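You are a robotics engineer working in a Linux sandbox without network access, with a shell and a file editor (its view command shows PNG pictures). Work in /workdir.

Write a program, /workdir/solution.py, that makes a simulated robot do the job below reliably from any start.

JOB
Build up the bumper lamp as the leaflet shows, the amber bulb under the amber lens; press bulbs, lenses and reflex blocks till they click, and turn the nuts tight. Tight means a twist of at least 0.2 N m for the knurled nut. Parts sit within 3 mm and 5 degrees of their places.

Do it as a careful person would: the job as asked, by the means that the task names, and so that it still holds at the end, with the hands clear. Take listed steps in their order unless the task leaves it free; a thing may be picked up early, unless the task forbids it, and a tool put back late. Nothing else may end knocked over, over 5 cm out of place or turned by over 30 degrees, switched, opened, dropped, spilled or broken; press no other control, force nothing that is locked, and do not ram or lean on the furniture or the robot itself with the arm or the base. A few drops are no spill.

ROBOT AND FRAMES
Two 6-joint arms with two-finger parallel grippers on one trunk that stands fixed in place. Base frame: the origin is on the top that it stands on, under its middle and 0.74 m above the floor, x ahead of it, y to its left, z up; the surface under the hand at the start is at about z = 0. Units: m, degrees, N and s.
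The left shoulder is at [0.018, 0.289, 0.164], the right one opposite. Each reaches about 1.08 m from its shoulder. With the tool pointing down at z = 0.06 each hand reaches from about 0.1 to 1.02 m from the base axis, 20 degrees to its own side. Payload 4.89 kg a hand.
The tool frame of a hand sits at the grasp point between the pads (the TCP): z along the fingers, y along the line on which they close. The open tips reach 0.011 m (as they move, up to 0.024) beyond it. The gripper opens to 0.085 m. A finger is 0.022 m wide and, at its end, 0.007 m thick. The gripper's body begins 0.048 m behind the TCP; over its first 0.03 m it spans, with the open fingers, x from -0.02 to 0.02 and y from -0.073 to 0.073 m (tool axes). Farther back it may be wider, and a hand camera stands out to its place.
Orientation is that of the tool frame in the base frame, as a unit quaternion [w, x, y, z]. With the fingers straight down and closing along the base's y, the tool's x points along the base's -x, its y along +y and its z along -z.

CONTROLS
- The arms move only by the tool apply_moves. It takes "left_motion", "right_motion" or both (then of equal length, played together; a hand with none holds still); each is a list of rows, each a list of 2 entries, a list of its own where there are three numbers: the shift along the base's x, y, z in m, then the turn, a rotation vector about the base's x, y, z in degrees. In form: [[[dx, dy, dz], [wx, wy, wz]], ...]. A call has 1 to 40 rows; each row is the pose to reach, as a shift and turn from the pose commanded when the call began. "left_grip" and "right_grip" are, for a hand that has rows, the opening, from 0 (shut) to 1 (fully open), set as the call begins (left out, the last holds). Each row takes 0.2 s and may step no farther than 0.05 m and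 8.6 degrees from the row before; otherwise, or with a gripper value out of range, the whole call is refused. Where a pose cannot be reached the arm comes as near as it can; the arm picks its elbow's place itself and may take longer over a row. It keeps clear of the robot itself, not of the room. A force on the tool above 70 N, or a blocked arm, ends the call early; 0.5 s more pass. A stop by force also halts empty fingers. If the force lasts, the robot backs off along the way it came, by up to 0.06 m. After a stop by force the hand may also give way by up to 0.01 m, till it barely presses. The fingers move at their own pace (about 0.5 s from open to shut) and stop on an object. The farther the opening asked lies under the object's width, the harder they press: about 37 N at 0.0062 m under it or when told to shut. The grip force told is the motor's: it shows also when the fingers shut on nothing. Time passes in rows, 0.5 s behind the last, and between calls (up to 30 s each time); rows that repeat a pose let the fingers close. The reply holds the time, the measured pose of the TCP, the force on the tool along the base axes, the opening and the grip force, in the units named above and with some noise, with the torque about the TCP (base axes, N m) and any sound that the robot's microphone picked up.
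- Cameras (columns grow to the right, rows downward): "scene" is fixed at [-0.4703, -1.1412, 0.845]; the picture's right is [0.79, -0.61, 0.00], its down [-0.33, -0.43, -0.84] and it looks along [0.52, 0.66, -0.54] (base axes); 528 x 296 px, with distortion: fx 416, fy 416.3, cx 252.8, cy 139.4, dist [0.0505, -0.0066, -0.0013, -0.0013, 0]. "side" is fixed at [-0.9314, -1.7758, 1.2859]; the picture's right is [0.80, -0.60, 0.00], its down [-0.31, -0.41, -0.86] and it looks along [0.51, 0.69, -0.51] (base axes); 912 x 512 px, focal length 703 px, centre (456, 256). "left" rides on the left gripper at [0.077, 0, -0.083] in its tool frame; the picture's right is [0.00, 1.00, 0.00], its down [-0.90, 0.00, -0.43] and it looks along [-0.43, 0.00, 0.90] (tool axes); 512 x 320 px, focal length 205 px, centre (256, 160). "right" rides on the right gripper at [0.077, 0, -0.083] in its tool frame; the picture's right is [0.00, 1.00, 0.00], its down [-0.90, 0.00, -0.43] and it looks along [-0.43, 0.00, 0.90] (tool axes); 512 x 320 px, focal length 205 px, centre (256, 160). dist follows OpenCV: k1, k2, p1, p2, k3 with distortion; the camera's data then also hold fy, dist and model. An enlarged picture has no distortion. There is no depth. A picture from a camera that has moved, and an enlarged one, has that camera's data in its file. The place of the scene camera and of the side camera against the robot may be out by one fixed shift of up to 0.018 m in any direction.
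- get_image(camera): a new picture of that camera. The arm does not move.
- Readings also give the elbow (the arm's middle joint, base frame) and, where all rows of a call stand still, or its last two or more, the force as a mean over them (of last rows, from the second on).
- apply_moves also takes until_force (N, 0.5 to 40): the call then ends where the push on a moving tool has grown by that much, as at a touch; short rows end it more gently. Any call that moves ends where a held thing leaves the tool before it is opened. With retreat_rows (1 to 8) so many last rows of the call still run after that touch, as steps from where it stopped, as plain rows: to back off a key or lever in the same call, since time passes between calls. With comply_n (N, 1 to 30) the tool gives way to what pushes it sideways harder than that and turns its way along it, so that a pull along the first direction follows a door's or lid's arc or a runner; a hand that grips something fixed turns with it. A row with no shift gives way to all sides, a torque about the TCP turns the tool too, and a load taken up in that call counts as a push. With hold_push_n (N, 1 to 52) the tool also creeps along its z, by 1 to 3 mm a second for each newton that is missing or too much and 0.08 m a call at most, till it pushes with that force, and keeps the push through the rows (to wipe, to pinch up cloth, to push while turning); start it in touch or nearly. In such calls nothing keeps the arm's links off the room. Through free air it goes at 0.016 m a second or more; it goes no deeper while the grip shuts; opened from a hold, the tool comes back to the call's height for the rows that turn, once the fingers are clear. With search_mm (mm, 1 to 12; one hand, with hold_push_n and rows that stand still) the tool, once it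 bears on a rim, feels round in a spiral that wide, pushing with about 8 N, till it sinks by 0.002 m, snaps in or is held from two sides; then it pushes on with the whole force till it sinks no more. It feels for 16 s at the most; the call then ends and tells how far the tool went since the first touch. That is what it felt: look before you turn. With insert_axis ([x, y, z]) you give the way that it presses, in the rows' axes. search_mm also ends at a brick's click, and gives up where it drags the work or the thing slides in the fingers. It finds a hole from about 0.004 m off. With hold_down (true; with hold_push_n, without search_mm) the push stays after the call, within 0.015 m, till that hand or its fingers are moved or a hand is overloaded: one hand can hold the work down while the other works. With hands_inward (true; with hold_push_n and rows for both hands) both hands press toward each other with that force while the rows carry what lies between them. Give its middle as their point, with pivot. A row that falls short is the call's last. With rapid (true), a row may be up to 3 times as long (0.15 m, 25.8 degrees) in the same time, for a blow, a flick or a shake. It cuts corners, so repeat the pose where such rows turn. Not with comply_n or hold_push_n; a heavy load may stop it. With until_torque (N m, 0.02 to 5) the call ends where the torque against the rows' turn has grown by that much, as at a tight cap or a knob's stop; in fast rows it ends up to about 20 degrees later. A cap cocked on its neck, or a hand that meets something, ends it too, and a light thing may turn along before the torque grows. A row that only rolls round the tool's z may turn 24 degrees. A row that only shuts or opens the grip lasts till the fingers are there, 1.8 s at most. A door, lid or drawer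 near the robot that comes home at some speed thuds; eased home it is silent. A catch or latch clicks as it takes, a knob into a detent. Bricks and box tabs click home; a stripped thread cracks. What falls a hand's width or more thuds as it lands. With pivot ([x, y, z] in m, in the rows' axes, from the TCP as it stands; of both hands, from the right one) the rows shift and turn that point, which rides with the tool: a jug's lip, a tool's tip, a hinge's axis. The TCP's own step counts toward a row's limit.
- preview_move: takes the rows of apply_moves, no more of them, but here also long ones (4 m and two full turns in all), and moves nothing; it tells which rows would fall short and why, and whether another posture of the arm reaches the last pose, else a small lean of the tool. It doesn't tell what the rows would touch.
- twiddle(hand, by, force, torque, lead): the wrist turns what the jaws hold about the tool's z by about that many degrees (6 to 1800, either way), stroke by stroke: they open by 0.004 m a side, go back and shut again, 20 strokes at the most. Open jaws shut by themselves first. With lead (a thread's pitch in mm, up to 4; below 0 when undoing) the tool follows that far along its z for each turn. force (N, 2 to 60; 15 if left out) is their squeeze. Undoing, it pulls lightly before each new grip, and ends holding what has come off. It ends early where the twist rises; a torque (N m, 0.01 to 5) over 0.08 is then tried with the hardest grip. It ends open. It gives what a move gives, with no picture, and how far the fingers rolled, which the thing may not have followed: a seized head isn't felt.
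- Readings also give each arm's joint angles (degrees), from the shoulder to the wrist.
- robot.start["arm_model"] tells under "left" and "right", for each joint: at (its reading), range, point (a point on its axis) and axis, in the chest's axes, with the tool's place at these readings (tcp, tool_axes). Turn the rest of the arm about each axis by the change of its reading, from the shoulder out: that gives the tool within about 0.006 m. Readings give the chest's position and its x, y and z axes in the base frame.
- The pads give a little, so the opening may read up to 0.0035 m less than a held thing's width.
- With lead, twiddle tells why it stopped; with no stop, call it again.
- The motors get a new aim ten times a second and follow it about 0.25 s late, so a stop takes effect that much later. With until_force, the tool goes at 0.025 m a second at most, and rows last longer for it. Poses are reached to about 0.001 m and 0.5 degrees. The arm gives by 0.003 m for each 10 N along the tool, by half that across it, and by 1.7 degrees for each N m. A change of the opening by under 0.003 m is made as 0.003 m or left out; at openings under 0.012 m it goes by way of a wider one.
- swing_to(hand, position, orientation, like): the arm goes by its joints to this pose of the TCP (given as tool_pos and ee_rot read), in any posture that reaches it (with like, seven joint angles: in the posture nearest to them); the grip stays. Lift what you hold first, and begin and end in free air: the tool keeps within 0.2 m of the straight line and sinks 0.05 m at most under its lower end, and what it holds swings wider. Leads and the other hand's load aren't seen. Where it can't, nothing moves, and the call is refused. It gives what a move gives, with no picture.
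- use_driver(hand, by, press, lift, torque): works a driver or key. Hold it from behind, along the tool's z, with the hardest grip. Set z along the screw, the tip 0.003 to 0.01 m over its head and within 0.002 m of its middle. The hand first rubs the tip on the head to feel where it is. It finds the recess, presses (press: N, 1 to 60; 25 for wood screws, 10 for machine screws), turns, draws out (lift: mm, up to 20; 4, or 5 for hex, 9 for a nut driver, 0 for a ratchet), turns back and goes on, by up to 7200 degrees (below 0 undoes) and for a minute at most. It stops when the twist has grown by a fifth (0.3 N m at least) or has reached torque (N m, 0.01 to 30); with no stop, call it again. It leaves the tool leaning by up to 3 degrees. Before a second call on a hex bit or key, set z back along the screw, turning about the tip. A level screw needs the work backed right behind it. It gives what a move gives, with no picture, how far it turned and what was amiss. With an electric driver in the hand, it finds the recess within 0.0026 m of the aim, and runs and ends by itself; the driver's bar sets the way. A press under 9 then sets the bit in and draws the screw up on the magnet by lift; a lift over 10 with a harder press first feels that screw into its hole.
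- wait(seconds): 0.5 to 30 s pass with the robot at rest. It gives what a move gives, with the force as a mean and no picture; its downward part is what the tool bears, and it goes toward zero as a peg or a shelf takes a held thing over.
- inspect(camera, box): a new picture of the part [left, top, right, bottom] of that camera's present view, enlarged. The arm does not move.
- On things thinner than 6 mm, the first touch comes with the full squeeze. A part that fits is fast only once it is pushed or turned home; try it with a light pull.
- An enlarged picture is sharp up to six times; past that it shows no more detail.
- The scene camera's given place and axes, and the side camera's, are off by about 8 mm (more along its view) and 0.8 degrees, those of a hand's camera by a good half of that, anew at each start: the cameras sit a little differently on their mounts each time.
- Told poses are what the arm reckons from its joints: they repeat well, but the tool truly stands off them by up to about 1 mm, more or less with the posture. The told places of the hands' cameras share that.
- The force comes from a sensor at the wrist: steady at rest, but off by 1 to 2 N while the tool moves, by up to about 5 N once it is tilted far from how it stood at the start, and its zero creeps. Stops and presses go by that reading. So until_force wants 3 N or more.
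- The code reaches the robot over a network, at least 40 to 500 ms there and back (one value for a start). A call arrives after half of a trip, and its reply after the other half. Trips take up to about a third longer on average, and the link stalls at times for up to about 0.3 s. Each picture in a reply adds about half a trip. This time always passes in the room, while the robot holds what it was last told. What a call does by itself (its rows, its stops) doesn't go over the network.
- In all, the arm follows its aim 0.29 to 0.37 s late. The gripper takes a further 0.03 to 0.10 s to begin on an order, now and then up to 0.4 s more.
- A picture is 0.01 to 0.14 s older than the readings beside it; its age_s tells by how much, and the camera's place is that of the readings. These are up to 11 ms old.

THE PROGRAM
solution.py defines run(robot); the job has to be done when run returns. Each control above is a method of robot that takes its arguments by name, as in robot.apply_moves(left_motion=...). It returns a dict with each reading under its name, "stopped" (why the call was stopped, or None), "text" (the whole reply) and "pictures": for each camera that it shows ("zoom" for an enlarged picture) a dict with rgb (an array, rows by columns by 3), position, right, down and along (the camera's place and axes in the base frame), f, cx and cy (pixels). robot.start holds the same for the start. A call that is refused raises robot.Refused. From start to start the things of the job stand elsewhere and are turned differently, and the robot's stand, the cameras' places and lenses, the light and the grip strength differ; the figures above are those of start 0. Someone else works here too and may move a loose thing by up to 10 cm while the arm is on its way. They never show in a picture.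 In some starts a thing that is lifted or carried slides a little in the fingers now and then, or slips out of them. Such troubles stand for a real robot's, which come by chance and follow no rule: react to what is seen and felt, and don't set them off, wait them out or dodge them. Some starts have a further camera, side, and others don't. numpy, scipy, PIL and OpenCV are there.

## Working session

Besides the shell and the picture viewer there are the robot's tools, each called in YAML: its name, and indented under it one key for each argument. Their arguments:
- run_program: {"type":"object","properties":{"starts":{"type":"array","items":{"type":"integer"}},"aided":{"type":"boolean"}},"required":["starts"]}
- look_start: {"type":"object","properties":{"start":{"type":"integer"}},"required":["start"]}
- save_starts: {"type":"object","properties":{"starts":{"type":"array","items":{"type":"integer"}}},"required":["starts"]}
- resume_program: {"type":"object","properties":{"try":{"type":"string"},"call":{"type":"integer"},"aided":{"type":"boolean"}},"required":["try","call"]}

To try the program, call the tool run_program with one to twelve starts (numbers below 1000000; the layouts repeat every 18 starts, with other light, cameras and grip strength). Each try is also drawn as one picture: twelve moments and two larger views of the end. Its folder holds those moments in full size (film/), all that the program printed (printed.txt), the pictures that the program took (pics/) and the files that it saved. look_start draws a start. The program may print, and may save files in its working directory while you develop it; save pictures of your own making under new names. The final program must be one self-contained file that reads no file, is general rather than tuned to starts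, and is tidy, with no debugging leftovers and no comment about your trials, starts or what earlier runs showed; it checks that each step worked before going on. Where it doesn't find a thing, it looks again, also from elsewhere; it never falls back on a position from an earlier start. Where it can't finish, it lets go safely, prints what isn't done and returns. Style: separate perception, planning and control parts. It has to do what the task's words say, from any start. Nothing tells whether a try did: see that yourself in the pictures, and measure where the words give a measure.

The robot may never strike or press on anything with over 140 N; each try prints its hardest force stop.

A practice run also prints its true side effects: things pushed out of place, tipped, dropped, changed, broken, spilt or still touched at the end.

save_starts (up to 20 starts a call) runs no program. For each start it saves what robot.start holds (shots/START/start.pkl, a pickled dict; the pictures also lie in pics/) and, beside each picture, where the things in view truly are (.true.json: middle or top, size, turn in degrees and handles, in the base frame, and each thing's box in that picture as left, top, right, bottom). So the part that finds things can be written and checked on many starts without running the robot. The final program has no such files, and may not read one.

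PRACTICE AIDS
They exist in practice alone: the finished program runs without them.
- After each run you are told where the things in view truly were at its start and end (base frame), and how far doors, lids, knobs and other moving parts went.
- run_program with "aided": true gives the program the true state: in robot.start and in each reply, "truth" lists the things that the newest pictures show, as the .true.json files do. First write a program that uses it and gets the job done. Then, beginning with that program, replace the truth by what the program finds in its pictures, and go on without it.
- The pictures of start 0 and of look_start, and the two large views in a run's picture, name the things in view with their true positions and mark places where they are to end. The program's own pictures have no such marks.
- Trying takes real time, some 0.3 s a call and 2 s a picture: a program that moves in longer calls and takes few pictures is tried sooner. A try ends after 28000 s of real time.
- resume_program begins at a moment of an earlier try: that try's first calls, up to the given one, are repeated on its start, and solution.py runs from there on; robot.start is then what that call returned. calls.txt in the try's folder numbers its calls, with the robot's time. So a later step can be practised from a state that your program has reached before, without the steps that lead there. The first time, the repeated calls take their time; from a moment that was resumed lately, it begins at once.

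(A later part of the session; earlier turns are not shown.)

View /workdir/tmp/a.png

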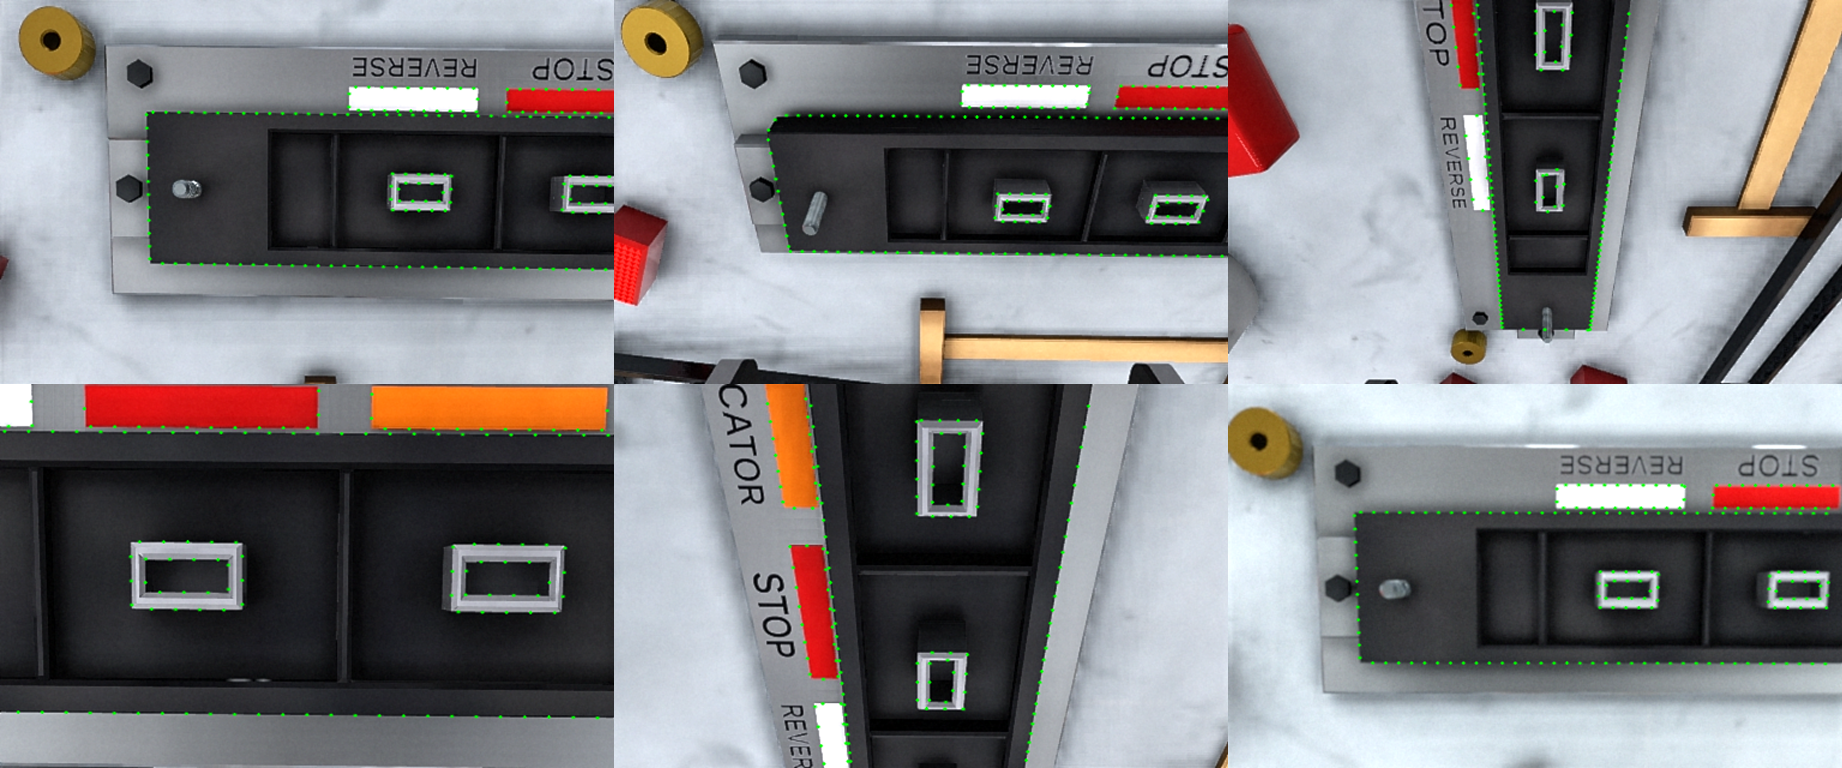

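```bash
cd /workdir && ls -la . src exp tmp runs && cat src/00_head.py src/10_shape.py src/20_picture.py
```

```text
.:
total 104
drwxr-xr-x  9 agent agent  4096 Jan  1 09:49 .
drwxr-xr-x 22 root  root   4096 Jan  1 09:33 ..
-rw-r--r--  1 agent agent   408 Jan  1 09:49 build.py
drwxr-xr-x  2 agent agent  4096 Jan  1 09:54 exp
-rw-r--r--  1 agent agent 36587 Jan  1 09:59 lib.py
drwxr-xr-x  2 agent agent  4096 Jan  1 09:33 pics
drwxr-xr-x 10 agent agent  4096 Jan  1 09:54 runs
drwxr-xr-x 20 agent agent  4096 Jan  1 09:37 shots
-rw-r--r--  1 agent agent 26587 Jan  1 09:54 solution.py
drwxr-xr-x  2 agent agent  4096 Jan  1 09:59 src
drwxr-xr-x  3 agent agent  4096 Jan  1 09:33 start0
drwxr-xr-x  2 agent agent  4096 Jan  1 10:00 tmp

exp:
total 24
drwxr-xr-x 2 agent agent 4096 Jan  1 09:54 .
drwxr-xr-x 9 agent agent 4096 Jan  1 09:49 ..
-rw-r--r-- 1 agent agent 1782 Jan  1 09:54 close.py
-rw-r--r-- 1 agent agent  718 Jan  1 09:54 common.py
-rw-r--r-- 1 agent agent 1279 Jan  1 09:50 selfcol.py
-rw-r--r-- 1 agent agent  676 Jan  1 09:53 survey.py

runs:
total 40
drwxr-xr-x 10 agent agent 4096 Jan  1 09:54 .
drwxr-xr-x  9 agent agent 4096 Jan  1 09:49 ..
drwxr-xr-x  3 agent agent 4096 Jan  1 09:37 002_start1
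drwxr-xr-x  4 agent agent 4096 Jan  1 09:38 003_start0
drwxr-xr-x  4 agent agent 4096 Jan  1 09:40 004_start0
drwxr-xr-x  4 agent agent 4096 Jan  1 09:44 005_start0
drwxr-xr-x  4 agent agent 4096 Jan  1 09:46 006_start0
drwxr-xr-x  4 agent agent 4096 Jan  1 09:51 007_start0
drwxr-xr-x  4 agent agent 4096 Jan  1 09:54 008_start0
drwxr-xr-x  4 agent agent 4096 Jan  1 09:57 009_start1

src:
total 60
drwxr-xr-x 2 agent agent 4096 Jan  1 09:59 .
drwxr-xr-x 9 agent agent 4096 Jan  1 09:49 ..
-rw-r--r-- 1 agent agent 3227 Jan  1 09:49 00_head.py
-rw-r--r-- 1 agent agent 2608 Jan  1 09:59 10_shape.py
-rw-r--r-- 1 agent agent 2337 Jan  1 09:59 20_picture.py
-rw-r--r-- 1 agent agent 9384 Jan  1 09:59 25_edges.py
-rw-r--r-- 1 agent agent 6538 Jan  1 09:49 40_kin.py
-rw-r--r-- 1 agent agent 5931 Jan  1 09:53 45_space.py
-rw-r--r-- 1 agent agent 4165 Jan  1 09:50 60_control.py
-rw-r--r-- 1 agent agent 2397 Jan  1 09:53 65_rig.py

tmp:
total 8924
drwxr-xr-x 2 agent agent    4096 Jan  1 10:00 .
drwxr-xr-x 9 agent agent    4096 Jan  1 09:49 ..
-rw-r--r-- 1 agent agent 1935370 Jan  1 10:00 a.png
-rw-r--r-- 1 agent agent 2603454 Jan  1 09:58 b.png
-rw-r--r-- 1 agent agent    1198 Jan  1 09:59 dev.py
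-rw-r--r-- 1 agent agent    2037 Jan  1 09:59 dimfit.py
-rw-r--r-- 1 agent agent     457 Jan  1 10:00 fix1.pkl
-rw-r--r-- 1 agent agent    1366 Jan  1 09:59 hfit.py
-rw-r--r-- 1 agent agent    1453 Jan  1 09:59 hfit2.py
-rw-r--r-- 1 agent agent 2221265 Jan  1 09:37 m0.png
-rw-r--r-- 1 agent agent 2325873 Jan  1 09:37 m1.png
-rw-r--r-- 1 agent agent     795 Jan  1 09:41 mont.py
-rw-r--r-- 1 agent agent     741 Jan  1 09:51 sc.py
-rw-r--r-- 1 agent agent     617 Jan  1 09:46 tri.py
-rw-r--r-- 1 agent agent     381 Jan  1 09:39 truth.py
"""Builds up the rear bumper lamp: reflectors, bulbs, lenses, reflex blocks, bezel and nuts.

The file has five parts: geometry, part models, perception, planning and control; the job
itself comes last. Lengths are in metres, angles in degrees, poses are 4 x 4 matrices.
"""
import itertools
from dataclasses import dataclass, field

import cv2
import numpy as np
from scipy import ndimage
from scipy.optimize import least_squares
from scipy.spatial import ConvexHull
from scipy.spatial.transform import Rotation

MM = 0.001
HANDS = ("left", "right")
X, Y, Z = np.eye(3)


class Trouble(Exception):
    """A step did not work out; the text says what was seen or felt."""


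# ======================================================================================
# Geometry
# ======================================================================================

def pose(rot=None, at=(0, 0, 0)):
    out = np.eye(4)
    if rot is not None:
        out[:3, :3] = rot
    out[:3, 3] = at
    return out


def shift(*vector):
    return pose(at=np.ravel(vector))


def turn(axis, degrees):
    return pose(Rotation.from_rotvec(np.asarray(axis, float) * degrees, degrees=True).as_matrix())


def inverse(p):
    return pose(p[:3, :3].T, -p[:3, :3].T @ p[:3, 3])


def carry(p, points):
    """Points given in the frame p, expressed in its parent frame."""
    return np.asarray(points) @ p[:3, :3].T + p[:3, 3]


def unit(v):
    return v / np.maximum(np.linalg.norm(v, axis=-1, keepdims=True), 1e-12)


def rotvec(rot):
    return Rotation.from_matrix(rot).as_rotvec(degrees=True)


def from_step(step):
    """The pose of a step: three shifts, then a rotation vector."""
    return pose(Rotation.from_rotvec(step[3:], degrees=True).as_matrix(), step[:3])


def to_step(p):
    return np.r_[p[:3, 3], rotvec(p[:3, :3])]


def nudge(p, step):
    """The pose p shifted along, and turned on the spot about, its parent's axes."""
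    return pose(from_step(step)[:3, :3] @ p[:3, :3], p[:3, 3] + step[:3])


def step_between(a, b):
    """The step by which nudge takes a to b."""
    return np.r_[b[:3, 3] - a[:3, 3], rotvec(b[:3, :3] @ a[:3, :3].T)]


def gap_between(a, b):
    """How far apart two poses are: (metres, degrees)."""
    step = step_between(a, b)
    return np.linalg.norm(step[:3]), np.linalg.norm(step[3:])


def line_of_poses(a, b, stride, swing):
    """Evenly spaced poses from a (left out) to b."""
    far, angle = gap_between(a, b)
    count = max(1, int(np.ceil(max(far / stride, angle / swing))))
    step = step_between(a, b)
    return [nudge(a, step * k / count) for k in range(1, count + 1)]


def angle_between(u, v):
    return np.degrees(np.arccos(np.clip(unit(u) @ unit(v), -1, 1)))


def corners(half, centre=(0, 0, 0)):
    return np.array(list(itertools.product((-1, 1), repeat=3))) * np.asarray(half) + centre


def ring(radius, z, count=32):
    a = np.arange(count) * 2 * np.pi / count
    return np.c_[radius * np.cos(a), radius * np.sin(a), np.full(count, z)]


DOWN = pose(np.diag([-1.0, 1.0, -1.0]))


def tool_at(at, yaw=0.0, lean=0.0):
    """A tool pose: fingers down, the wrist leaning away from the camera's side by lean."""
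    return shift(at) @ turn(Z, yaw) @ turn(Y, lean) @ DOWN


# ======================================================================================
# Models of the parts
# ======================================================================================

ANY = np.zeros(3)
LIGHT, DARK = np.full(3, 1 / 3), np.full(3, -1 / 3)
REDDISH, YELLOWISH, BLUISH = np.array([1, -0.5, -0.5]), np.array([0.8, 0.2, -1]), np.array([-1, 0.2, 0.8])


class Shape:
    """The edges by which a thing is seen. An edge's tone tells how its inner side differs in colour."""

    def __init__(self):
        self.edges = np.zeros((0, 6, 3))  # start, end, the two faces' normals, inward, tone
        self.creases = np.zeros(0, bool)
        self.solids = []

    def _add(self, columns, creases):
        self.edges = np.r_[self.edges, np.stack(np.broadcast_arrays(*columns), axis=1)]
        self.creases = np.r_[self.creases, np.full(len(columns[0]), creases)]
        return self

    def solid(self, points):
        """A convex piece that hides what lies behind it."""
        self.solids.append(np.unique(ConvexHull(points).equations.round(7), axis=0))
        return self

    def body(self, points, tone):
        """A convex piece that is seen by its outline."""
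        hull = ConvexHull(points)
        face, corner = np.nonzero(hull.neighbors > np.arange(len(hull.simplices))[:, None])
        first, second = hull.equations[face, :3], hull.equations[hull.neighbors[face, corner], :3]
        bent = np.sum(first * second, axis=1) < 0.99999
        start, end = (points[hull.simplices[face, (corner + k) % 3]][bent] for k in (1, 2))
        first, second = first[bent], second[bent]
        return self._add([start, end, first, second, -unit(first + second), tone], False).solid(points)

    def lines(self, start, end, facing, inward, tone=ANY):
        return self._add([np.atleast_2d(start), end, facing, facing, inward, tone], True)

    def loop(self, points, facing, tone=ANY):
        """A flat closed line that shows from the side it is facing."""
        following = np.roll(points, -1, axis=0)
        inward = unit(np.cross(facing, following - points))
        inward *= np.sign(np.sum(inward * (points.mean(axis=0) - points)))
        return self.lines(points, following, facing, inward, tone)


def rectangle(half_x, half_y, z, centre=(0, 0)):
    return np.array([[centre[0] + i * half_x, centre[1] + j * half_y, z]
                     for i, j in ((1, 1), (-1, 1), (-1, -1), (1, -1))])


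def rounded(half_x, half_y, radius, z):
    arc = ring(radius, z, 16) @ turn(Z, 0.01)[:3, :3].T
    return arc + np.sign(arc) * [half_x - radius, half_y - radius, 0]


# ======================================================================================
# Perception: pictures
# ======================================================================================

WIDE_FOCAL, WIDE_SIZE = 205.4, np.array([512, 320])
CAMERA_MOUNT = pose(Rotation.from_euler("xyz", [-25.5, 0, 90], degrees=True).as_matrix(), [0.0768, 0, -0.0836])


class Picture:
    """A picture from a hand's camera, with the robot's state at that moment."""

    def __init__(self, data, fix, hand, tool, opening, rods):
        self.rgb = np.asarray(data["rgb"])
        axes = Rotation.from_matrix(np.c_[data["right"], data["down"], data["along"]]).as_matrix()
        self.told = pose(axes, data["position"])
        self.pose = self.told @ fix
        self.f, self.centre = data["f"], np.array([data["cx"], data["cy"]]) - 0.5
        self.hand, self.tool, self.opening, self.rods = hand, tool, opening, rods
        self.size = np.array(self.rgb.shape[1::-1])
        self.fingers = finger_solids(opening)
        self._made = {}

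    def smooth(self, blur):
        if blur not in self._made:
            self._made[blur] = cv2.GaussianBlur(self.rgb.astype(np.float32), (0, 0), blur)
        return self._made[blur]

    def slopes(self, blur):
        """Colour slopes: three channels to the right, then three downward."""
        image = cv2.GaussianBlur(self.rgb.astype(np.float32), (0, 0), blur)
        return np.concatenate(np.gradient(image, axis=(1, 0)), axis=2)

    @property
    def eye(self):
        return self.pose[:3, 3]

    def project(self, points):
        local = (points - self.eye) @ self.pose[:3, :3]
        return local[..., :2] / np.maximum(local[..., 2:], 1e-3) * self.f + self.centre

    def rays(self, pixels):
        flat = (np.asarray(pixels, float) - self.centre) / self.f
        return np.concatenate([flat, np.ones_like(flat[..., :1])], axis=-1) @ self.pose[:3, :3].T

    def on_level(self, pixels, height):
        rays = self.rays(pixels)
        return self.eye + rays * (height - self.eye[2]) / rays[..., 2:]

    def holds(self, pixels, border=0):
        return np.all((pixels >= border) & (pixels <= self.size - 1 - border), axis=-1)

    def scale(self, point):
        """Pixels for each metre at that point."""
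        return self.f / ((point - self.eye) @ self.pose[:3, 2])
```

```bash
cd /workdir && cat src/25_edges.py src/40_kin.py
```

```text
# ======================================================================================
# Perception: fitting a model's edges to pictures
# ======================================================================================

def behind_solids(points, eye, solids, slack):
    """Which points are hidden from the eye by convex solids that are shrunk by slack."""
    hidden = np.zeros(len(points), bool)
    for planes in solids:
        slope = (eye - points) @ planes[:, :3].T
        slope[np.abs(slope) < 1e-12] = 1e-12
        cross = -(points @ planes[:, :3].T + planes[:, 3] + slack) / slope
        enter = np.where(slope < 0, cross, 0).max(axis=1).clip(0)
        leave = np.where(slope > 0, cross, 1).min(axis=1).clip(None, 1)
        hidden |= enter < leave
    return hidden


def finger_solids(opening):
    """The gripper as convex pieces in the tool frame."""
    tip, half, hand = fingertip(opening), opening / 2, Shape()
    for side in (-1, 1):
        hand.solid(corners([0.011, 0.0038, 0.02], [0, side * (half + 0.0038), tip - 0.02]))
        hand.solid(np.r_[corners([0.0195, 0.009, 0.007], [0, side * (half + 0.006), tip - 0.046]),
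                         corners([0.014, 0.008, 0.008], [0, side * (half + 0.026), tip - 0.05]),
                         corners([0.0195, 0.03, 0.008], [0, side * 0.036, -0.085])])
    return hand.solid(corners([0.02, 0.04, 0.03], [0, 0, -0.078])).solids


def in_view(picture, points, others=()):
    """Which points (base frame) the picture shows, not hidden by the robot or by (shape, pose) pairs."""
    seen = picture.holds(picture.project(points), 3) & ((points - picture.eye) @ picture.pose[:3, 2] > 0.01)
    hiding = [(picture.fingers, picture.tool, -0.0012)] + [(s.solids, at, -0.0007) for s, at in others]
    for solids, frame, slack in hiding:
        into = inverse(frame)
        seen[seen] = ~behind_solids(carry(into, points[seen]), carry(into, picture.eye), solids, slack)
    sight = points[seen] - picture.eye
    for start, end, radius in zip(*picture.rods):
        beads = np.linspace(start, end, int(np.linalg.norm(end - start) / radius * 1.5) + 2) - picture.eye
        beads = beads[beads @ picture.pose[:3, 2] > 0]
        if len(beads) and len(sight):
            length = np.sum(sight * sight, axis=1)[:, None]
            along = sight @ beads.T
            t = np.clip(along / length, 0, 1)
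            clear = np.all(np.sum(beads * beads, axis=1) - 2 * t * along + t * t * length > radius ** 2, axis=1)
            seen[seen], sight = clear, sight[clear]
    return seen


def edge_points(shape, at, picture, count, others=(), check=True):
    """Evenly spread points on the visible edges: (points, image normals pointing in, tones)."""
    start, end, first, second, inward, tone = shape.edges.transpose(1, 0, 2)
    eye = carry(inverse(at), picture.eye)
    fronts = [np.sum((eye - start) * normal, axis=1) > 0 for normal in (first, second)]
    shown = np.nonzero((fronts[0] != fronts[1]) | (shape.creases & fronts[0]))[0]
    run = picture.project(carry(at, end[shown])) - picture.project(carry(at, start[shown]))
    lengths = np.linalg.norm(run, axis=1)
    total = np.cumsum(lengths)
    marks = (np.arange(count) + 0.5) / count * total[-1]
    index = np.searchsorted(total, marks)
    edge, t = shown[index], 1 - (total[index] - marks) / lengths[index]
    local = start[edge] + t[:, None] * (end - start)[edge]
    points = carry(at, local)
    normals = unit(run[index]) @ [[0, 1], [-1, 0]]
    inside = picture.project(carry(at, local + 1e-4 * inward[edge])) - picture.project(points)
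    normals *= np.where(np.sum(inside * normals, axis=1) < 0, -1, 1)[:, None]
    keep = ~behind_solids(local, eye, shape.solids, 0.00015)
    if check:
        keep[keep] = in_view(picture, points[keep], others)
    return points[keep], normals[keep], tone[edge][keep]


def contrast(slopes, tones):
    """How strongly colour slopes (..., 3) speak for edges of those tones."""
    return np.where(np.any(tones != 0, axis=-1), np.sum(slopes * tones, axis=-1),
                    0.7 * np.sqrt(np.mean(slopes ** 2, axis=-1)))


def look_up(image, pixels):
    flat = pixels.reshape(len(pixels), -1, 2).astype(np.float32)
    found = cv2.remap(image, flat, None, cv2.INTER_LINEAR, borderMode=cv2.BORDER_REPLICATE)
    return found.reshape(pixels.shape[:-1] + image.shape[2:])


def edge_offsets(picture, pixels, normals, tones, reach):
    """How far along each normal the picture's edge lies (pixels), and how clear it is (0 to 1)."""
    steps = np.arange(-int(reach) - 3, int(reach) + 4)
    across = normals @ [[0, 1], [-1, 0]]
    grid = (pixels[:, None, None] + steps[:, None, None] * normals[:, None, None]
            + np.array([-2, 0, 2])[:, None] * across[:, None, None])
    profile = look_up(picture.smooth(0.8), grid).mean(axis=2)
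    strength = contrast((profile[:, 2:] - profile[:, :-2]) / 2, tones[:, None])
    before, middle, after = strength[:, :-2], strength[:, 1:-1], strength[:, 2:]
    peaks = np.where((middle >= before) & (middle > after), np.clip(middle, 0, None), 0)
    best = np.argmax(peaks ** 0.7 * np.exp(-(steps[2:-2] / (reach + 1)) ** 2), axis=1)
    rows = np.arange(len(pixels))
    b, m, a = before[rows, best], middle[rows, best], after[rows, best]
    fine = np.clip(0.5 * (a - b) / np.maximum(2 * m - a - b, 1e-6), -0.5, 0.5)
    peak = peaks[rows, best]
    return steps[2:-2][best] + fine, peak ** 2 / (peak ** 2 + 2.0 ** 2)


@dataclass
class Fit:
    """A fitted pose, the share of the visible edges that the pictures bear out, and how sure it is."""
    pose: np.ndarray
    score: float = 0.0
    seen: float = 0.0
    spread: np.ndarray = field(default_factory=lambda: np.eye(6))


def fit_edges(shape, start, pictures, freedom, reach=3 * MM, others=(), frame=np.eye(3), count=240):
    """Moves a model from its start until its edges lie on the pictures' edges.

    freedom tells how far the pose may be off: three shifts and three turns along the frame's axes.
    Where there are several pictures, each may be off by a little of its own.
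    """
    axes = np.kron(np.eye(2), frame)
    size = 6 + 2 * len(pictures)
    prior = np.eye(size) / (0.4 * MM if len(pictures) > 1 else 1e-6) ** 2
    prior[:6, :6] = axes @ np.diag(1 / np.square(freedom)) @ axes.T
    at, slips, fit = start, np.zeros((len(pictures), 2)), Fit(start)
    for span in np.r_[np.geomspace(reach, 0.5 * MM, 7), 0.4 * MM, 0.4 * MM]:
        rows, misses, weights, scales = [], [], [], []
        for k, picture in enumerate(pictures):
            points, normals, tones = edge_points(shape, at, picture, count, others)
            if len(points) == 0:
                continue
            scale, pixels = picture.scale(points)[:, None], picture.project(points)
            typical = float(np.median(scale))
            offsets, clear = edge_offsets(picture, pixels + slips[k] * typical, normals, tones,
                                          max(2.0, span * typical))
            lean = -np.sum(normals * (pixels - picture.centre), axis=1) / picture.f
            pull = np.c_[normals, lean] @ picture.pose[:3, :3].T * scale
            row = np.zeros((len(points), size))
            row[:, :6] = np.c_[pull, np.radians(np.cross(points - at[:3, 3], pull))]
            row[:, 6 + 2 * k:8 + 2 * k] = normals * typical
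            rows.append(row), misses.append(offsets), weights.append(clear)
            scales.append(np.full(len(points), typical))
        if sum(map(len, rows)) < 12:
            return Fit(start)
        rows, misses, weights, scales = map(np.concatenate, (rows, misses, weights, scales))
        moved, change = np.r_[step_between(start, at), slips.ravel()], np.zeros(size)
        for narrowing in (1, 0.6, 0.4, 0.4):
            width = np.maximum(0.7, narrowing * span * scales)
            trust = weights / (1 + ((misses - rows @ change) / width) ** 2) ** 2 / (4 * width ** 2)
            normal = rows.T @ (rows * trust[:, None]) + prior
            change = np.linalg.solve(normal, rows.T @ (trust * misses) - prior @ moved)
        at, slips = nudge(at, change[:6]), slips + change[6:].reshape(-1, 2)
        close = np.abs(misses - rows @ change) < np.maximum(1.0, 0.3 * MM * scales)
        fit = Fit(at, float(np.mean(weights * close)), len(rows) / count, np.linalg.inv(normal)[:6, :6])
    return fit


def scan_edges(shape, poses, shifts, pictures, others=(), count=90):
    """Scores every pose at every shift (base frame) by the colour slopes under its edges."""
    stride = np.sort(np.linalg.norm(shifts - shifts[len(shifts) // 2], axis=1))[1]
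    scores, counts = np.zeros((2, len(poses), len(shifts)))
    for picture in pictures:
        blur = round(max(0.8, 0.6 * stride * picture.scale(poses[0][:3, 3])), 1)
        slopes = picture.slopes(blur)
        for k, at in enumerate(poses):
            points, normals, tones = edge_points(shape, at, picture, count, others)
            if len(points) == 0:
                continue
            found = look_up(slopes, picture.project(points[:, None] + shifts))
            across = found[..., :3] * normals[:, None, :1] + found[..., 3:] * normals[:, None, 1:]
            strength = contrast(across, tones[:, None]) * blur
            scores[k] += np.sum(strength / (np.abs(strength) + 6), axis=0)
            counts[k] += len(points)
    return scores / (counts + 0.1 * count)


# ======================================================================================
# Planning: the arms and what is in their way
# ======================================================================================

FULL_OPENING = 0.085
PAD_HALF_WIDTH = 0.011
PAD_LENGTH = 0.0375


def fingertip(opening):
    """How far the fingertips stand beyond the TCP; the fingers swing on links as they close."""
    return np.sqrt(0.0575 ** 2 - (opening / 2 - 0.0055) ** 2) - 0.033


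def hand_balls(opening):
    """Balls (x, y, z, radius) in the tool frame that make up the gripper and its camera."""
    tip, half = fingertip(opening), opening / 2
    balls = []
    for side in (-1, 1):
        for x, back in itertools.product((-0.0075, 0, 0.0075), np.linspace(0.0035, 0.036, 6)):
            balls.append([x, side * (half + 0.0037), tip - back, 0.0037])
        knuckle = np.array([half + 0.008, tip - 0.044])
        corner = np.array([half + 0.026, tip - 0.050])
        driver = np.array([0.063, -0.068 - 0.24 * opening])
        for a, b, x in ((knuckle, np.array([0.013, -0.077]), 0.012), (corner, driver, 0.007)):
            for t, s in itertools.product(np.linspace(0, 1, 4), (-1, 1)):
                y, z = a + t * (b - a)
                balls.append([s * x, side * y, z, 0.0085])
    balls += [[0, y, z, 0.021] for y in (-0.02, 0, 0.02) for z in (-0.069, -0.09)]
    balls += [[0, 0, z, 0.04] for z in (-0.12, -0.145)]
    balls += [[0.084, 0, -0.1, 0.021], [0.06, 0, -0.113, 0.012]]
    balls += [[-0.044, y, z, 0.017] for y in (-0.008, 0.008) for z in (-0.096, -0.112)]
    return np.array(balls)


class Chain:
    """Kinematics of one arm. The right arm is the mirror image of the left one."""

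    SHOULDER_SIDE, ELBOW_SIDE, WRIST_SIDE = 0.138, 0.007, 0.134
    UPPER, FORE, WRIST, TOOL = 0.425, 0.392, 0.1, 0.242

    def __init__(self, model, chest):
        self.base = np.add(model["point"][0], chest)
        self.mirror = np.array([1.0, np.sign(self.base[1]), 1.0])
        self.low, self.high = np.delete(np.array(model["range"]), 2, axis=0).T

    def _frames(self, joints):
        q = np.radians(np.atleast_2d(joints)).T[:, :, None]
        ahead = np.cos(q[0]) * X - np.sin(q[0]) * Y
        side = np.sin(q[0]) * X + np.cos(q[0]) * Y
        elbow = self.UPPER * (ahead * np.sin(q[1]) + Z * np.cos(q[1]))
        wrist = elbow + self.FORE * (ahead * np.sin(q[1] + q[2]) + Z * np.cos(q[1] + q[2]))
        pitch = q[1] + q[2] - q[3]
        link = ahead * np.cos(pitch) - Z * np.sin(pitch)
        z = -(Z * np.cos(pitch) + ahead * np.sin(pitch)) * np.sin(q[4]) - side * np.cos(q[4])
        x = -link * np.cos(q[5]) + np.cross(z, link) * np.sin(q[5])
        centre = wrist - self.WRIST_SIDE * side + self.WRIST * link
        return side, elbow, wrist, link, centre, x, z

    def tool(self, joints):
        """Tool poses for rows of six joint angles."""
        *_, centre, x, z = self._frames(joints)
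        out = np.tile(np.eye(4), (len(x), 1, 1))
        out[:, :3, 0], out[:, :3, 2] = x * self.mirror, z * self.mirror
        out[:, :3, 1] = np.cross(out[:, :3, 2], out[:, :3, 0])
        out[:, :3, 3] = (centre + self.TOOL * z) * self.mirror + self.base
        return out

    def joints(self, tools, spare=4.0):
        """Joint angles (elbow up, wrist not flipped) for tool poses; NaN where there are none."""
        tools = np.reshape(tools, (-1, 4, 4))
        x, z = tools[:, :3, 0] * self.mirror, tools[:, :3, 2] * self.mirror
        centre = (tools[:, :3, 3] - self.base) * self.mirror - self.TOOL * z

        def dot(a, b):
            return np.sum(a * b, axis=1)

        with np.errstate(invalid="ignore"):
            out = np.sqrt(centre[:, 0] ** 2 + centre[:, 1] ** 2 - self.WRIST_SIDE ** 2)
            q1 = -np.arctan2(centre[:, 1], centre[:, 0]) - np.arctan2(self.WRIST_SIDE, out)
            ahead = np.cos(q1)[:, None] * X - np.sin(q1)[:, None] * Y
            side = np.sin(q1)[:, None] * X + np.cos(q1)[:, None] * Y
            q5 = np.arccos(-dot(z, side))
            pitch = np.arctan2(-dot(z, ahead), -z[:, 2])
            link = ahead * np.cos(pitch)[:, None] - Z * np.sin(pitch)[:, None]
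            q6 = np.arctan2(dot(x, np.cross(z, link)), -dot(x, link))
            u, v = out - self.WRIST * np.cos(pitch), centre[:, 2] + self.WRIST * np.sin(pitch)
            q3 = np.arccos((u * u + v * v - self.UPPER ** 2 - self.FORE ** 2) / (2 * self.UPPER * self.FORE))
            q2 = np.arctan2(u, v) - np.arctan2(self.FORE * np.sin(q3), self.UPPER + self.FORE * np.cos(q3))
            q = np.degrees(np.c_[q1, q2, q3, q2 + q3 - pitch, q5, q6])
            fine = np.all((q > self.low + spare) & (q < self.high - spare), axis=1)
            fine &= (q[:, 2] > 18) & (q[:, 4] > 20) & (q[:, 4] < 160) & (out > 0.05)
        q[~fine] = np.nan
        return q

    def rods(self, joints):
        """The arm's links as rods with round ends: (starts, ends, radii), from the foot out."""
        side, elbow, wrist, link, centre, _, z = self._frames(joints)
        hub, bend = np.zeros_like(side), wrist - self.WRIST_SIDE * side
        rods = [(hub - 0.15 * Z, hub - 0.14 * Z, 0.078),
                (hub - 0.12 * Z, hub + 0.025 * Z, 0.064),
                (hub, hub - 0.16 * side, 0.064),
                (hub - self.SHOULDER_SIDE * side, elbow - self.SHOULDER_SIDE * side, 0.056),
                (elbow - 0.02 * side, elbow - 0.16 * side, 0.062),
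                (elbow - self.ELBOW_SIDE * side, wrist - self.ELBOW_SIDE * side, 0.044),
                (wrist + 0.015 * side, bend, 0.044),
                (bend - 0.02 * link, centre, 0.044),
                (centre - 0.02 * z, centre + 0.08 * z, 0.044)]
        starts, ends, radii = zip(*rods)
        return (np.stack(starts, 1) * self.mirror + self.base,
                np.stack(ends, 1) * self.mirror + self.base, np.array(radii))


def rod_distance(points, starts, ends, radii):
    """Distances (..., point, rod) from points (..., point, 3) to rods (..., rod, 3)."""
    along = (ends - starts)[..., None, :, :]
    offset = points[..., :, None, :] - starts[..., None, :, :]
    t = np.clip(np.sum(offset * along, -1) / np.sum(along * along, -1), 0, 1)
    return np.linalg.norm(offset - t[..., None] * along, axis=-1) - radii


def box_distance(points, box):
    """Signed distances from points to a box given as (pose, half sizes)."""
    beyond = np.abs((points - box[0][:3, 3]) @ box[0][:3, :3]) - box[1]
    return np.linalg.norm(np.maximum(beyond, 0), axis=-1) + np.minimum(beyond.max(axis=-1), 0)
```

```bash
cd /workdir && cat src/45_space.py src/60_control.py src/65_rig.py
```

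```text
MAST_RODS = (np.array([[0, 0, 0.0], [0, 0, 0.1], [-0.075, 0, 0.085]]),
             np.array([[0, 0, 0.03], [-0.2, 0, 1.0], [0.055, 0, 0.085]]), np.array([0.055, 0.026, 0.036]))
WALL_X, WALL_TOP = 0.69, 0.6
FREE_GAP = 0.012


def hand_rods(tool):
    """A generous outline of a gripper, for the other arm to avoid."""
    starts = carry(tool, [[0, 0, -0.14], [0, -0.05, -0.05], [0, -0.035, 0], [-0.04, 0, -0.1]])
    ends = carry(tool, [[0, 0, -0.07], [0, 0.05, -0.05], [0, 0.035, 0], [0.085, 0, -0.1]])
    return starts, ends, np.array([0.042, 0.035, 0.028, 0.028])


class Space:
    """Where one arm may go while the other stands still."""

    def __init__(self, chain, other_chain, other_joints, boxes):
        self.chain, self.boxes = chain, list(boxes)
        starts, ends, radii = other_chain.rods(other_joints)
        hand = hand_rods(other_chain.tool(other_joints)[0])
        self.rods = (np.r_[starts[0], hand[0], MAST_RODS[0]], np.r_[ends[0], hand[1], MAST_RODS[1]],
                     np.r_[radii + 0.02, hand[2] + 0.03, MAST_RODS[2] + 0.008])

    def gaps(self, joints, balls):
        """For rows of joint angles: the least room to things, and the least room to the robot."""
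        joints = np.atleast_2d(joints)
        tools = self.chain.tool(joints)
        hand = np.einsum("nij,bj->nbi", tools[:, :3, :3], balls[:, :3]) + tools[:, None, :3, 3]
        starts, ends, radii = self.chain.rods(joints)
        counts = (0, 0, 3, 8, 3, 8, 4, 3, 3)
        link = np.repeat(np.arange(len(counts)), counts)
        t = np.concatenate([np.linspace(0, 1, n) for n in counts])[:, None]
        points = np.concatenate([hand, starts[:, link] * (1 - t) + ends[:, link] * t], axis=1)
        size = np.r_[balls[:, 3], radii[link]]
        padded = size + np.r_[np.zeros(len(balls)), np.full(len(link), 0.012)]

        things = np.minimum(points[..., 2], np.maximum(WALL_X - points[..., 0], points[..., 2] - WALL_TOP))
        things = (things - padded).min(axis=1)
        lowest = points[..., 2] - padded
        for box in self.boxes:
            reach = np.abs(box[0][:3, :3]) @ box[1]
            near = lowest < box[0][2, 3] + reach[2] + 0.04
            near &= np.abs(points[..., 1] - box[0][1, 3]) < reach[1] + padded + 0.04
            rows, cols = np.nonzero(near)
            np.minimum.at(things, rows, box_distance(points[rows, cols], box) - padded[cols])

        robot = (rod_distance(points, *self.rods).min(axis=2) - size).min(axis=1)
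        far_end = np.r_[np.ones(len(balls), bool), link >= 7]
        own = rod_distance(points[:, far_end], starts[:, :4], ends[:, :4], radii[:4]).min(axis=2)
        fore = rod_distance(hand, starts[:, 5:6], ends[:, 5:6], radii[5:6])[..., 0] - balls[:, 3]
        own = np.minimum((own - size[far_end]).min(axis=1), fore.min(axis=1))
        return things, np.minimum(robot, own - 0.026)

    def room(self, tools, balls):
        """Like gaps, for tool poses; far below zero where the arm cannot reach them."""
        joints = self.chain.joints(tools)
        fine = ~np.isnan(joints[:, 0])
        things, robot = np.full((2, len(joints)), -1.0)
        if fine.any():
            things[fine], robot[fine] = self.gaps(joints[fine], balls)
        return things, robot

    def route(self, start, goal, balls):
        """Joint angles to pass on a free way from start to goal, or None."""
        things, robot = self.gaps([start, goal], balls)
        need = np.minimum(FREE_GAP, things - 0.002), np.minimum(0.01, robot - 0.003)

        def free(a, b):
            way = np.linspace(a, b, int(np.max(np.abs(b - a) / [1.2, 1.2, 1.5, 3, 3, 5])) + 2)
            tcp = self.chain.tool(np.r_[[start, goal], way])[:, :3, 3]
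            away = np.linalg.norm(tcp[2:, None] - tcp[:2], axis=2)
            for gap, least, full in zip(self.gaps(way, balls), need, (FREE_GAP, 0.01)):
                if np.any(gap < np.minimum(full, (least + 0.1 * away).min(axis=1))):
                    return False
            return True

        def raised(joints, height):
            tool = shift(0, 0, height) @ self.chain.tool(joints)[0]
            return self.chain.joints(tool)[0]

        if free(start, goal):
            return [start, goal]
        for up, down in sorted(itertools.product((0, 0.04, 0.09, 0.16), repeat=2), key=sum)[1:]:
            way = [start, raised(start, up), raised(goal, down), goal]
            if not np.isnan(way).any() and all(free(a, b) for a, b in zip(way, way[1:])):
                return way
        return self._searched_route(start, goal, balls, free)

    def _searched_route(self, start, goal, balls, free):
        """Grows a tree of free moves from each end until the two meet."""
        chance = np.random.default_rng(0)
        trees = [[[start]], [[goal]]]
        low = np.maximum(self.chain.low + 5, [np.minimum(start, goal)[0] - 25, -35, 50, 30, 45, -170])
        high = np.minimum(self.chain.high - 5, [np.maximum(start, goal)[0] + 25, 45, 145, 150, 135, 170])

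        def nearest(tree, joints):
            return min(tree, key=lambda way: np.sum(np.abs(way[-1] - joints) * [3, 3, 3, 1, 1, 0.3]))

        for k in range(500):
            way = nearest(trees[k % 2], sample := chance.uniform(low, high))
            joints = way[-1] + (sample - way[-1]) * chance.uniform(0.15, 1)
            if self.chain.tool(joints)[0, 2, 2] > -0.4 or not free(way[-1], joints):
                continue
            trees[k % 2].append(way + [joints])
            rest = nearest(trees[1 - k % 2], joints)
            if free(joints, rest[-1]):
                way = way + [joints] + rest[::-1]
                return shortened(way if k % 2 == 0 else way[::-1], free)
        return None


def shortened(way, free):
    out, here = [way[0]], 0
    while here < len(way) - 1:
        here = next(k for k in range(len(way) - 1, here, -1) if k == here + 1 or free(way[here], way[k]))
        out.append(way[here])
    return out


# ======================================================================================
# Control
# ======================================================================================

ROW_STRIDE, ROW_SWING, ROWS_PER_CALL = 0.045, 8.0, 40


class Arm:
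    """One arm with its gripper and camera."""

    def __init__(self, robot, hand, readings):
        self.robot, self.hand, self.readings = robot, hand, readings
        self.chain = Chain(robot.start["arm_model"][hand], robot.start["chest position"])
        self.aim = self.tool
        self.grip = self.opening
        self.camera_fix = np.eye(4)

    @property
    def tool(self):
        w, x, y, z = self.readings[self.hand + "_ee_rot"]
        return pose(Rotation.from_quat([x, y, z, w]).as_matrix(), self.readings[self.hand + "_tool_pos"])

    @property
    def joints(self):
        return np.delete(np.array(self.readings[self.hand + "_joint angles"], float), 2)

    @property
    def opening(self):
        return self.readings[self.hand + "_opening"]

    @property
    def force(self):
        return np.array(self.readings[self.hand + "_force"])

    def note(self, reply):
        self.readings.update(reply)
        return reply

    def rows(self, poses):
        steps = np.array([step_between(self.aim, p) for p in poses])
        for k in range(1, len(steps)):
            angle = np.linalg.norm(steps[k, 3:])
            if angle > 90 and steps[k, 3:] @ steps[k - 1, 3:] < 0:
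                steps[k, 3:] *= 1 - 360 / angle
        return [[step[:3].tolist(), step[3:].tolist()] for step in steps]

    def play(self, poses, grip=None, **options):
        """Runs one call through the poses. The aim is what the next call's rows start from."""
        if grip is not None:
            self.grip = grip
            options[self.hand + "_grip"] = float(np.clip(grip / FULL_OPENING, 0, 1))
        reply = self.note(self.robot.apply_moves(**{self.hand + "_motion": self.rows(poses)}, **options))
        if reply["stopped"] or "hold_push_n" in options or "comply_n" in options:
            self.aim = self.tool
        else:
            self.aim = poses[-1]
        return reply

    def follow(self, poses, grip=None):
        """Moves through free air."""
        while poses:
            count = 1
            while count < min(len(poses), ROWS_PER_CALL) and gap_between(self.aim, poses[count])[1] < 160:
                count += 1
            reply = self.play(poses[:count], grip)
            poses, grip = poses[count:], None
            if reply["stopped"]:
                raise Trouble(f"the {self.hand} arm was stopped: {reply['stopped']}")
            lag = step_between(self.aim, self.tool)
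            if np.linalg.norm(lag[:3]) > 0.006 or np.linalg.norm(lag[3:]) > 3:
                self.aim = self.tool
                raise Trouble(f"the {self.hand} arm fell short by {np.linalg.norm(lag[:3]):.3f} m")
            self.aim = nudge(self.aim, 0.3 * lag)

    def go(self, target, grip=None, stride=ROW_STRIDE):
        self.follow(line_of_poses(self.aim, target, stride, ROW_SWING), grip)

    def along(self, way):
        """Tool poses, one a row, that take the arm through the listed joint angles."""
        fine = np.concatenate([np.linspace(a, b, int(np.max(np.abs(b - a)) / 0.5) + 2)[1:]
                               for a, b in zip(way, way[1:])])
        tools, ends = self.chain.tool(fine), {tuple(joints) for joints in way}
        poses, last, last_joints = [], self.aim, way[0]
        for k, tool in enumerate(tools[:-1]):
            far, angle = gap_between(last, tools[k + 1])
            if (far > ROW_STRIDE or angle > ROW_SWING or tuple(fine[k]) in ends
                    or np.max(np.abs(fine[k + 1] - last_joints)) > 10):
                poses.append(tool)
                last, last_joints = tool, fine[k]
        return poses + [tools[-1]]

    def in_reach(self, poses):
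        picked = np.unique(np.linspace(0, len(poses) - 1, ROWS_PER_CALL).round().astype(int))
        rows = self.rows(poses)
        reply = self.robot.preview_move(**{self.hand + "_motion": [rows[k] for k in picked]})
        return "fall short" not in reply["text"]


class Rig:
    """Both arms, the things known to be about, and the ways to move and look among them."""

    def __init__(self, robot):
        self.robot, self.readings = robot, dict(robot.start)
        self.arms = {hand: Arm(robot, hand, self.readings) for hand in HANDS}
        self.boxes = {}

    def other(self, arm):
        return self.arms["left" if arm.hand == "right" else "right"]

    def space(self, arm, without=(), other_joints=None):
        other = self.other(arm)
        boxes = [box for name, group in self.boxes.items() if name not in without for box in group]
        return Space(arm.chain, other.chain, other.joints if other_joints is None else other_joints, boxes)

    def travel(self, arm, target, grip=None, load=None, without=()):
        """Takes the tool to a pose by a free way."""
        balls = hand_balls(max(arm.opening, grip or 0))
        if load is not None:
            balls = np.r_[balls, load]
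        goal = arm.chain.joints(target)[0]
        way = None if np.isnan(goal[0]) else self.space(arm, without).route(arm.joints, goal, balls)
        if way is None:
            raise Trouble(f"no free way for the {arm.hand} arm")
        arm.follow(arm.along(way), grip)

    def picture(self, arm, around=None):
        """A picture from the arm's camera; enlarged to the points, if any are given."""
        if around is None:
            data = self.robot.get_image(camera=arm.hand)["pictures"][arm.hand]
        else:
            local = carry(inverse(arm.tool @ CAMERA_MOUNT @ arm.camera_fix), around)
            pixels = local[:, :2] / np.maximum(local[:, 2:], 0.01) * WIDE_FOCAL + WIDE_SIZE / 2
            low, high = np.clip(pixels.min(axis=0), 0, WIDE_SIZE), np.clip(pixels.max(axis=0), 0, WIDE_SIZE)
            size = WIDE_SIZE * np.clip(np.max((high - low) / WIDE_SIZE), 1 / 6, 0.99)
            low = np.clip((low + high - size) / 2, 0, WIDE_SIZE - size)
            box = np.r_[low, low + size].round().astype(int).tolist()
            data = self.robot.inspect(camera=arm.hand, box=box)["pictures"]["zoom"]
        other = self.other(arm)
        groups = [[part[0] if part.ndim == 3 else part for part in a.chain.rods(a.joints)] for a in (arm, other)]
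        rods = [np.concatenate(part) for part in zip(*groups, hand_rods(other.tool), MAST_RODS)]
        return Picture(data, arm.camera_fix, arm.hand, arm.tool, arm.opening, rods)
```

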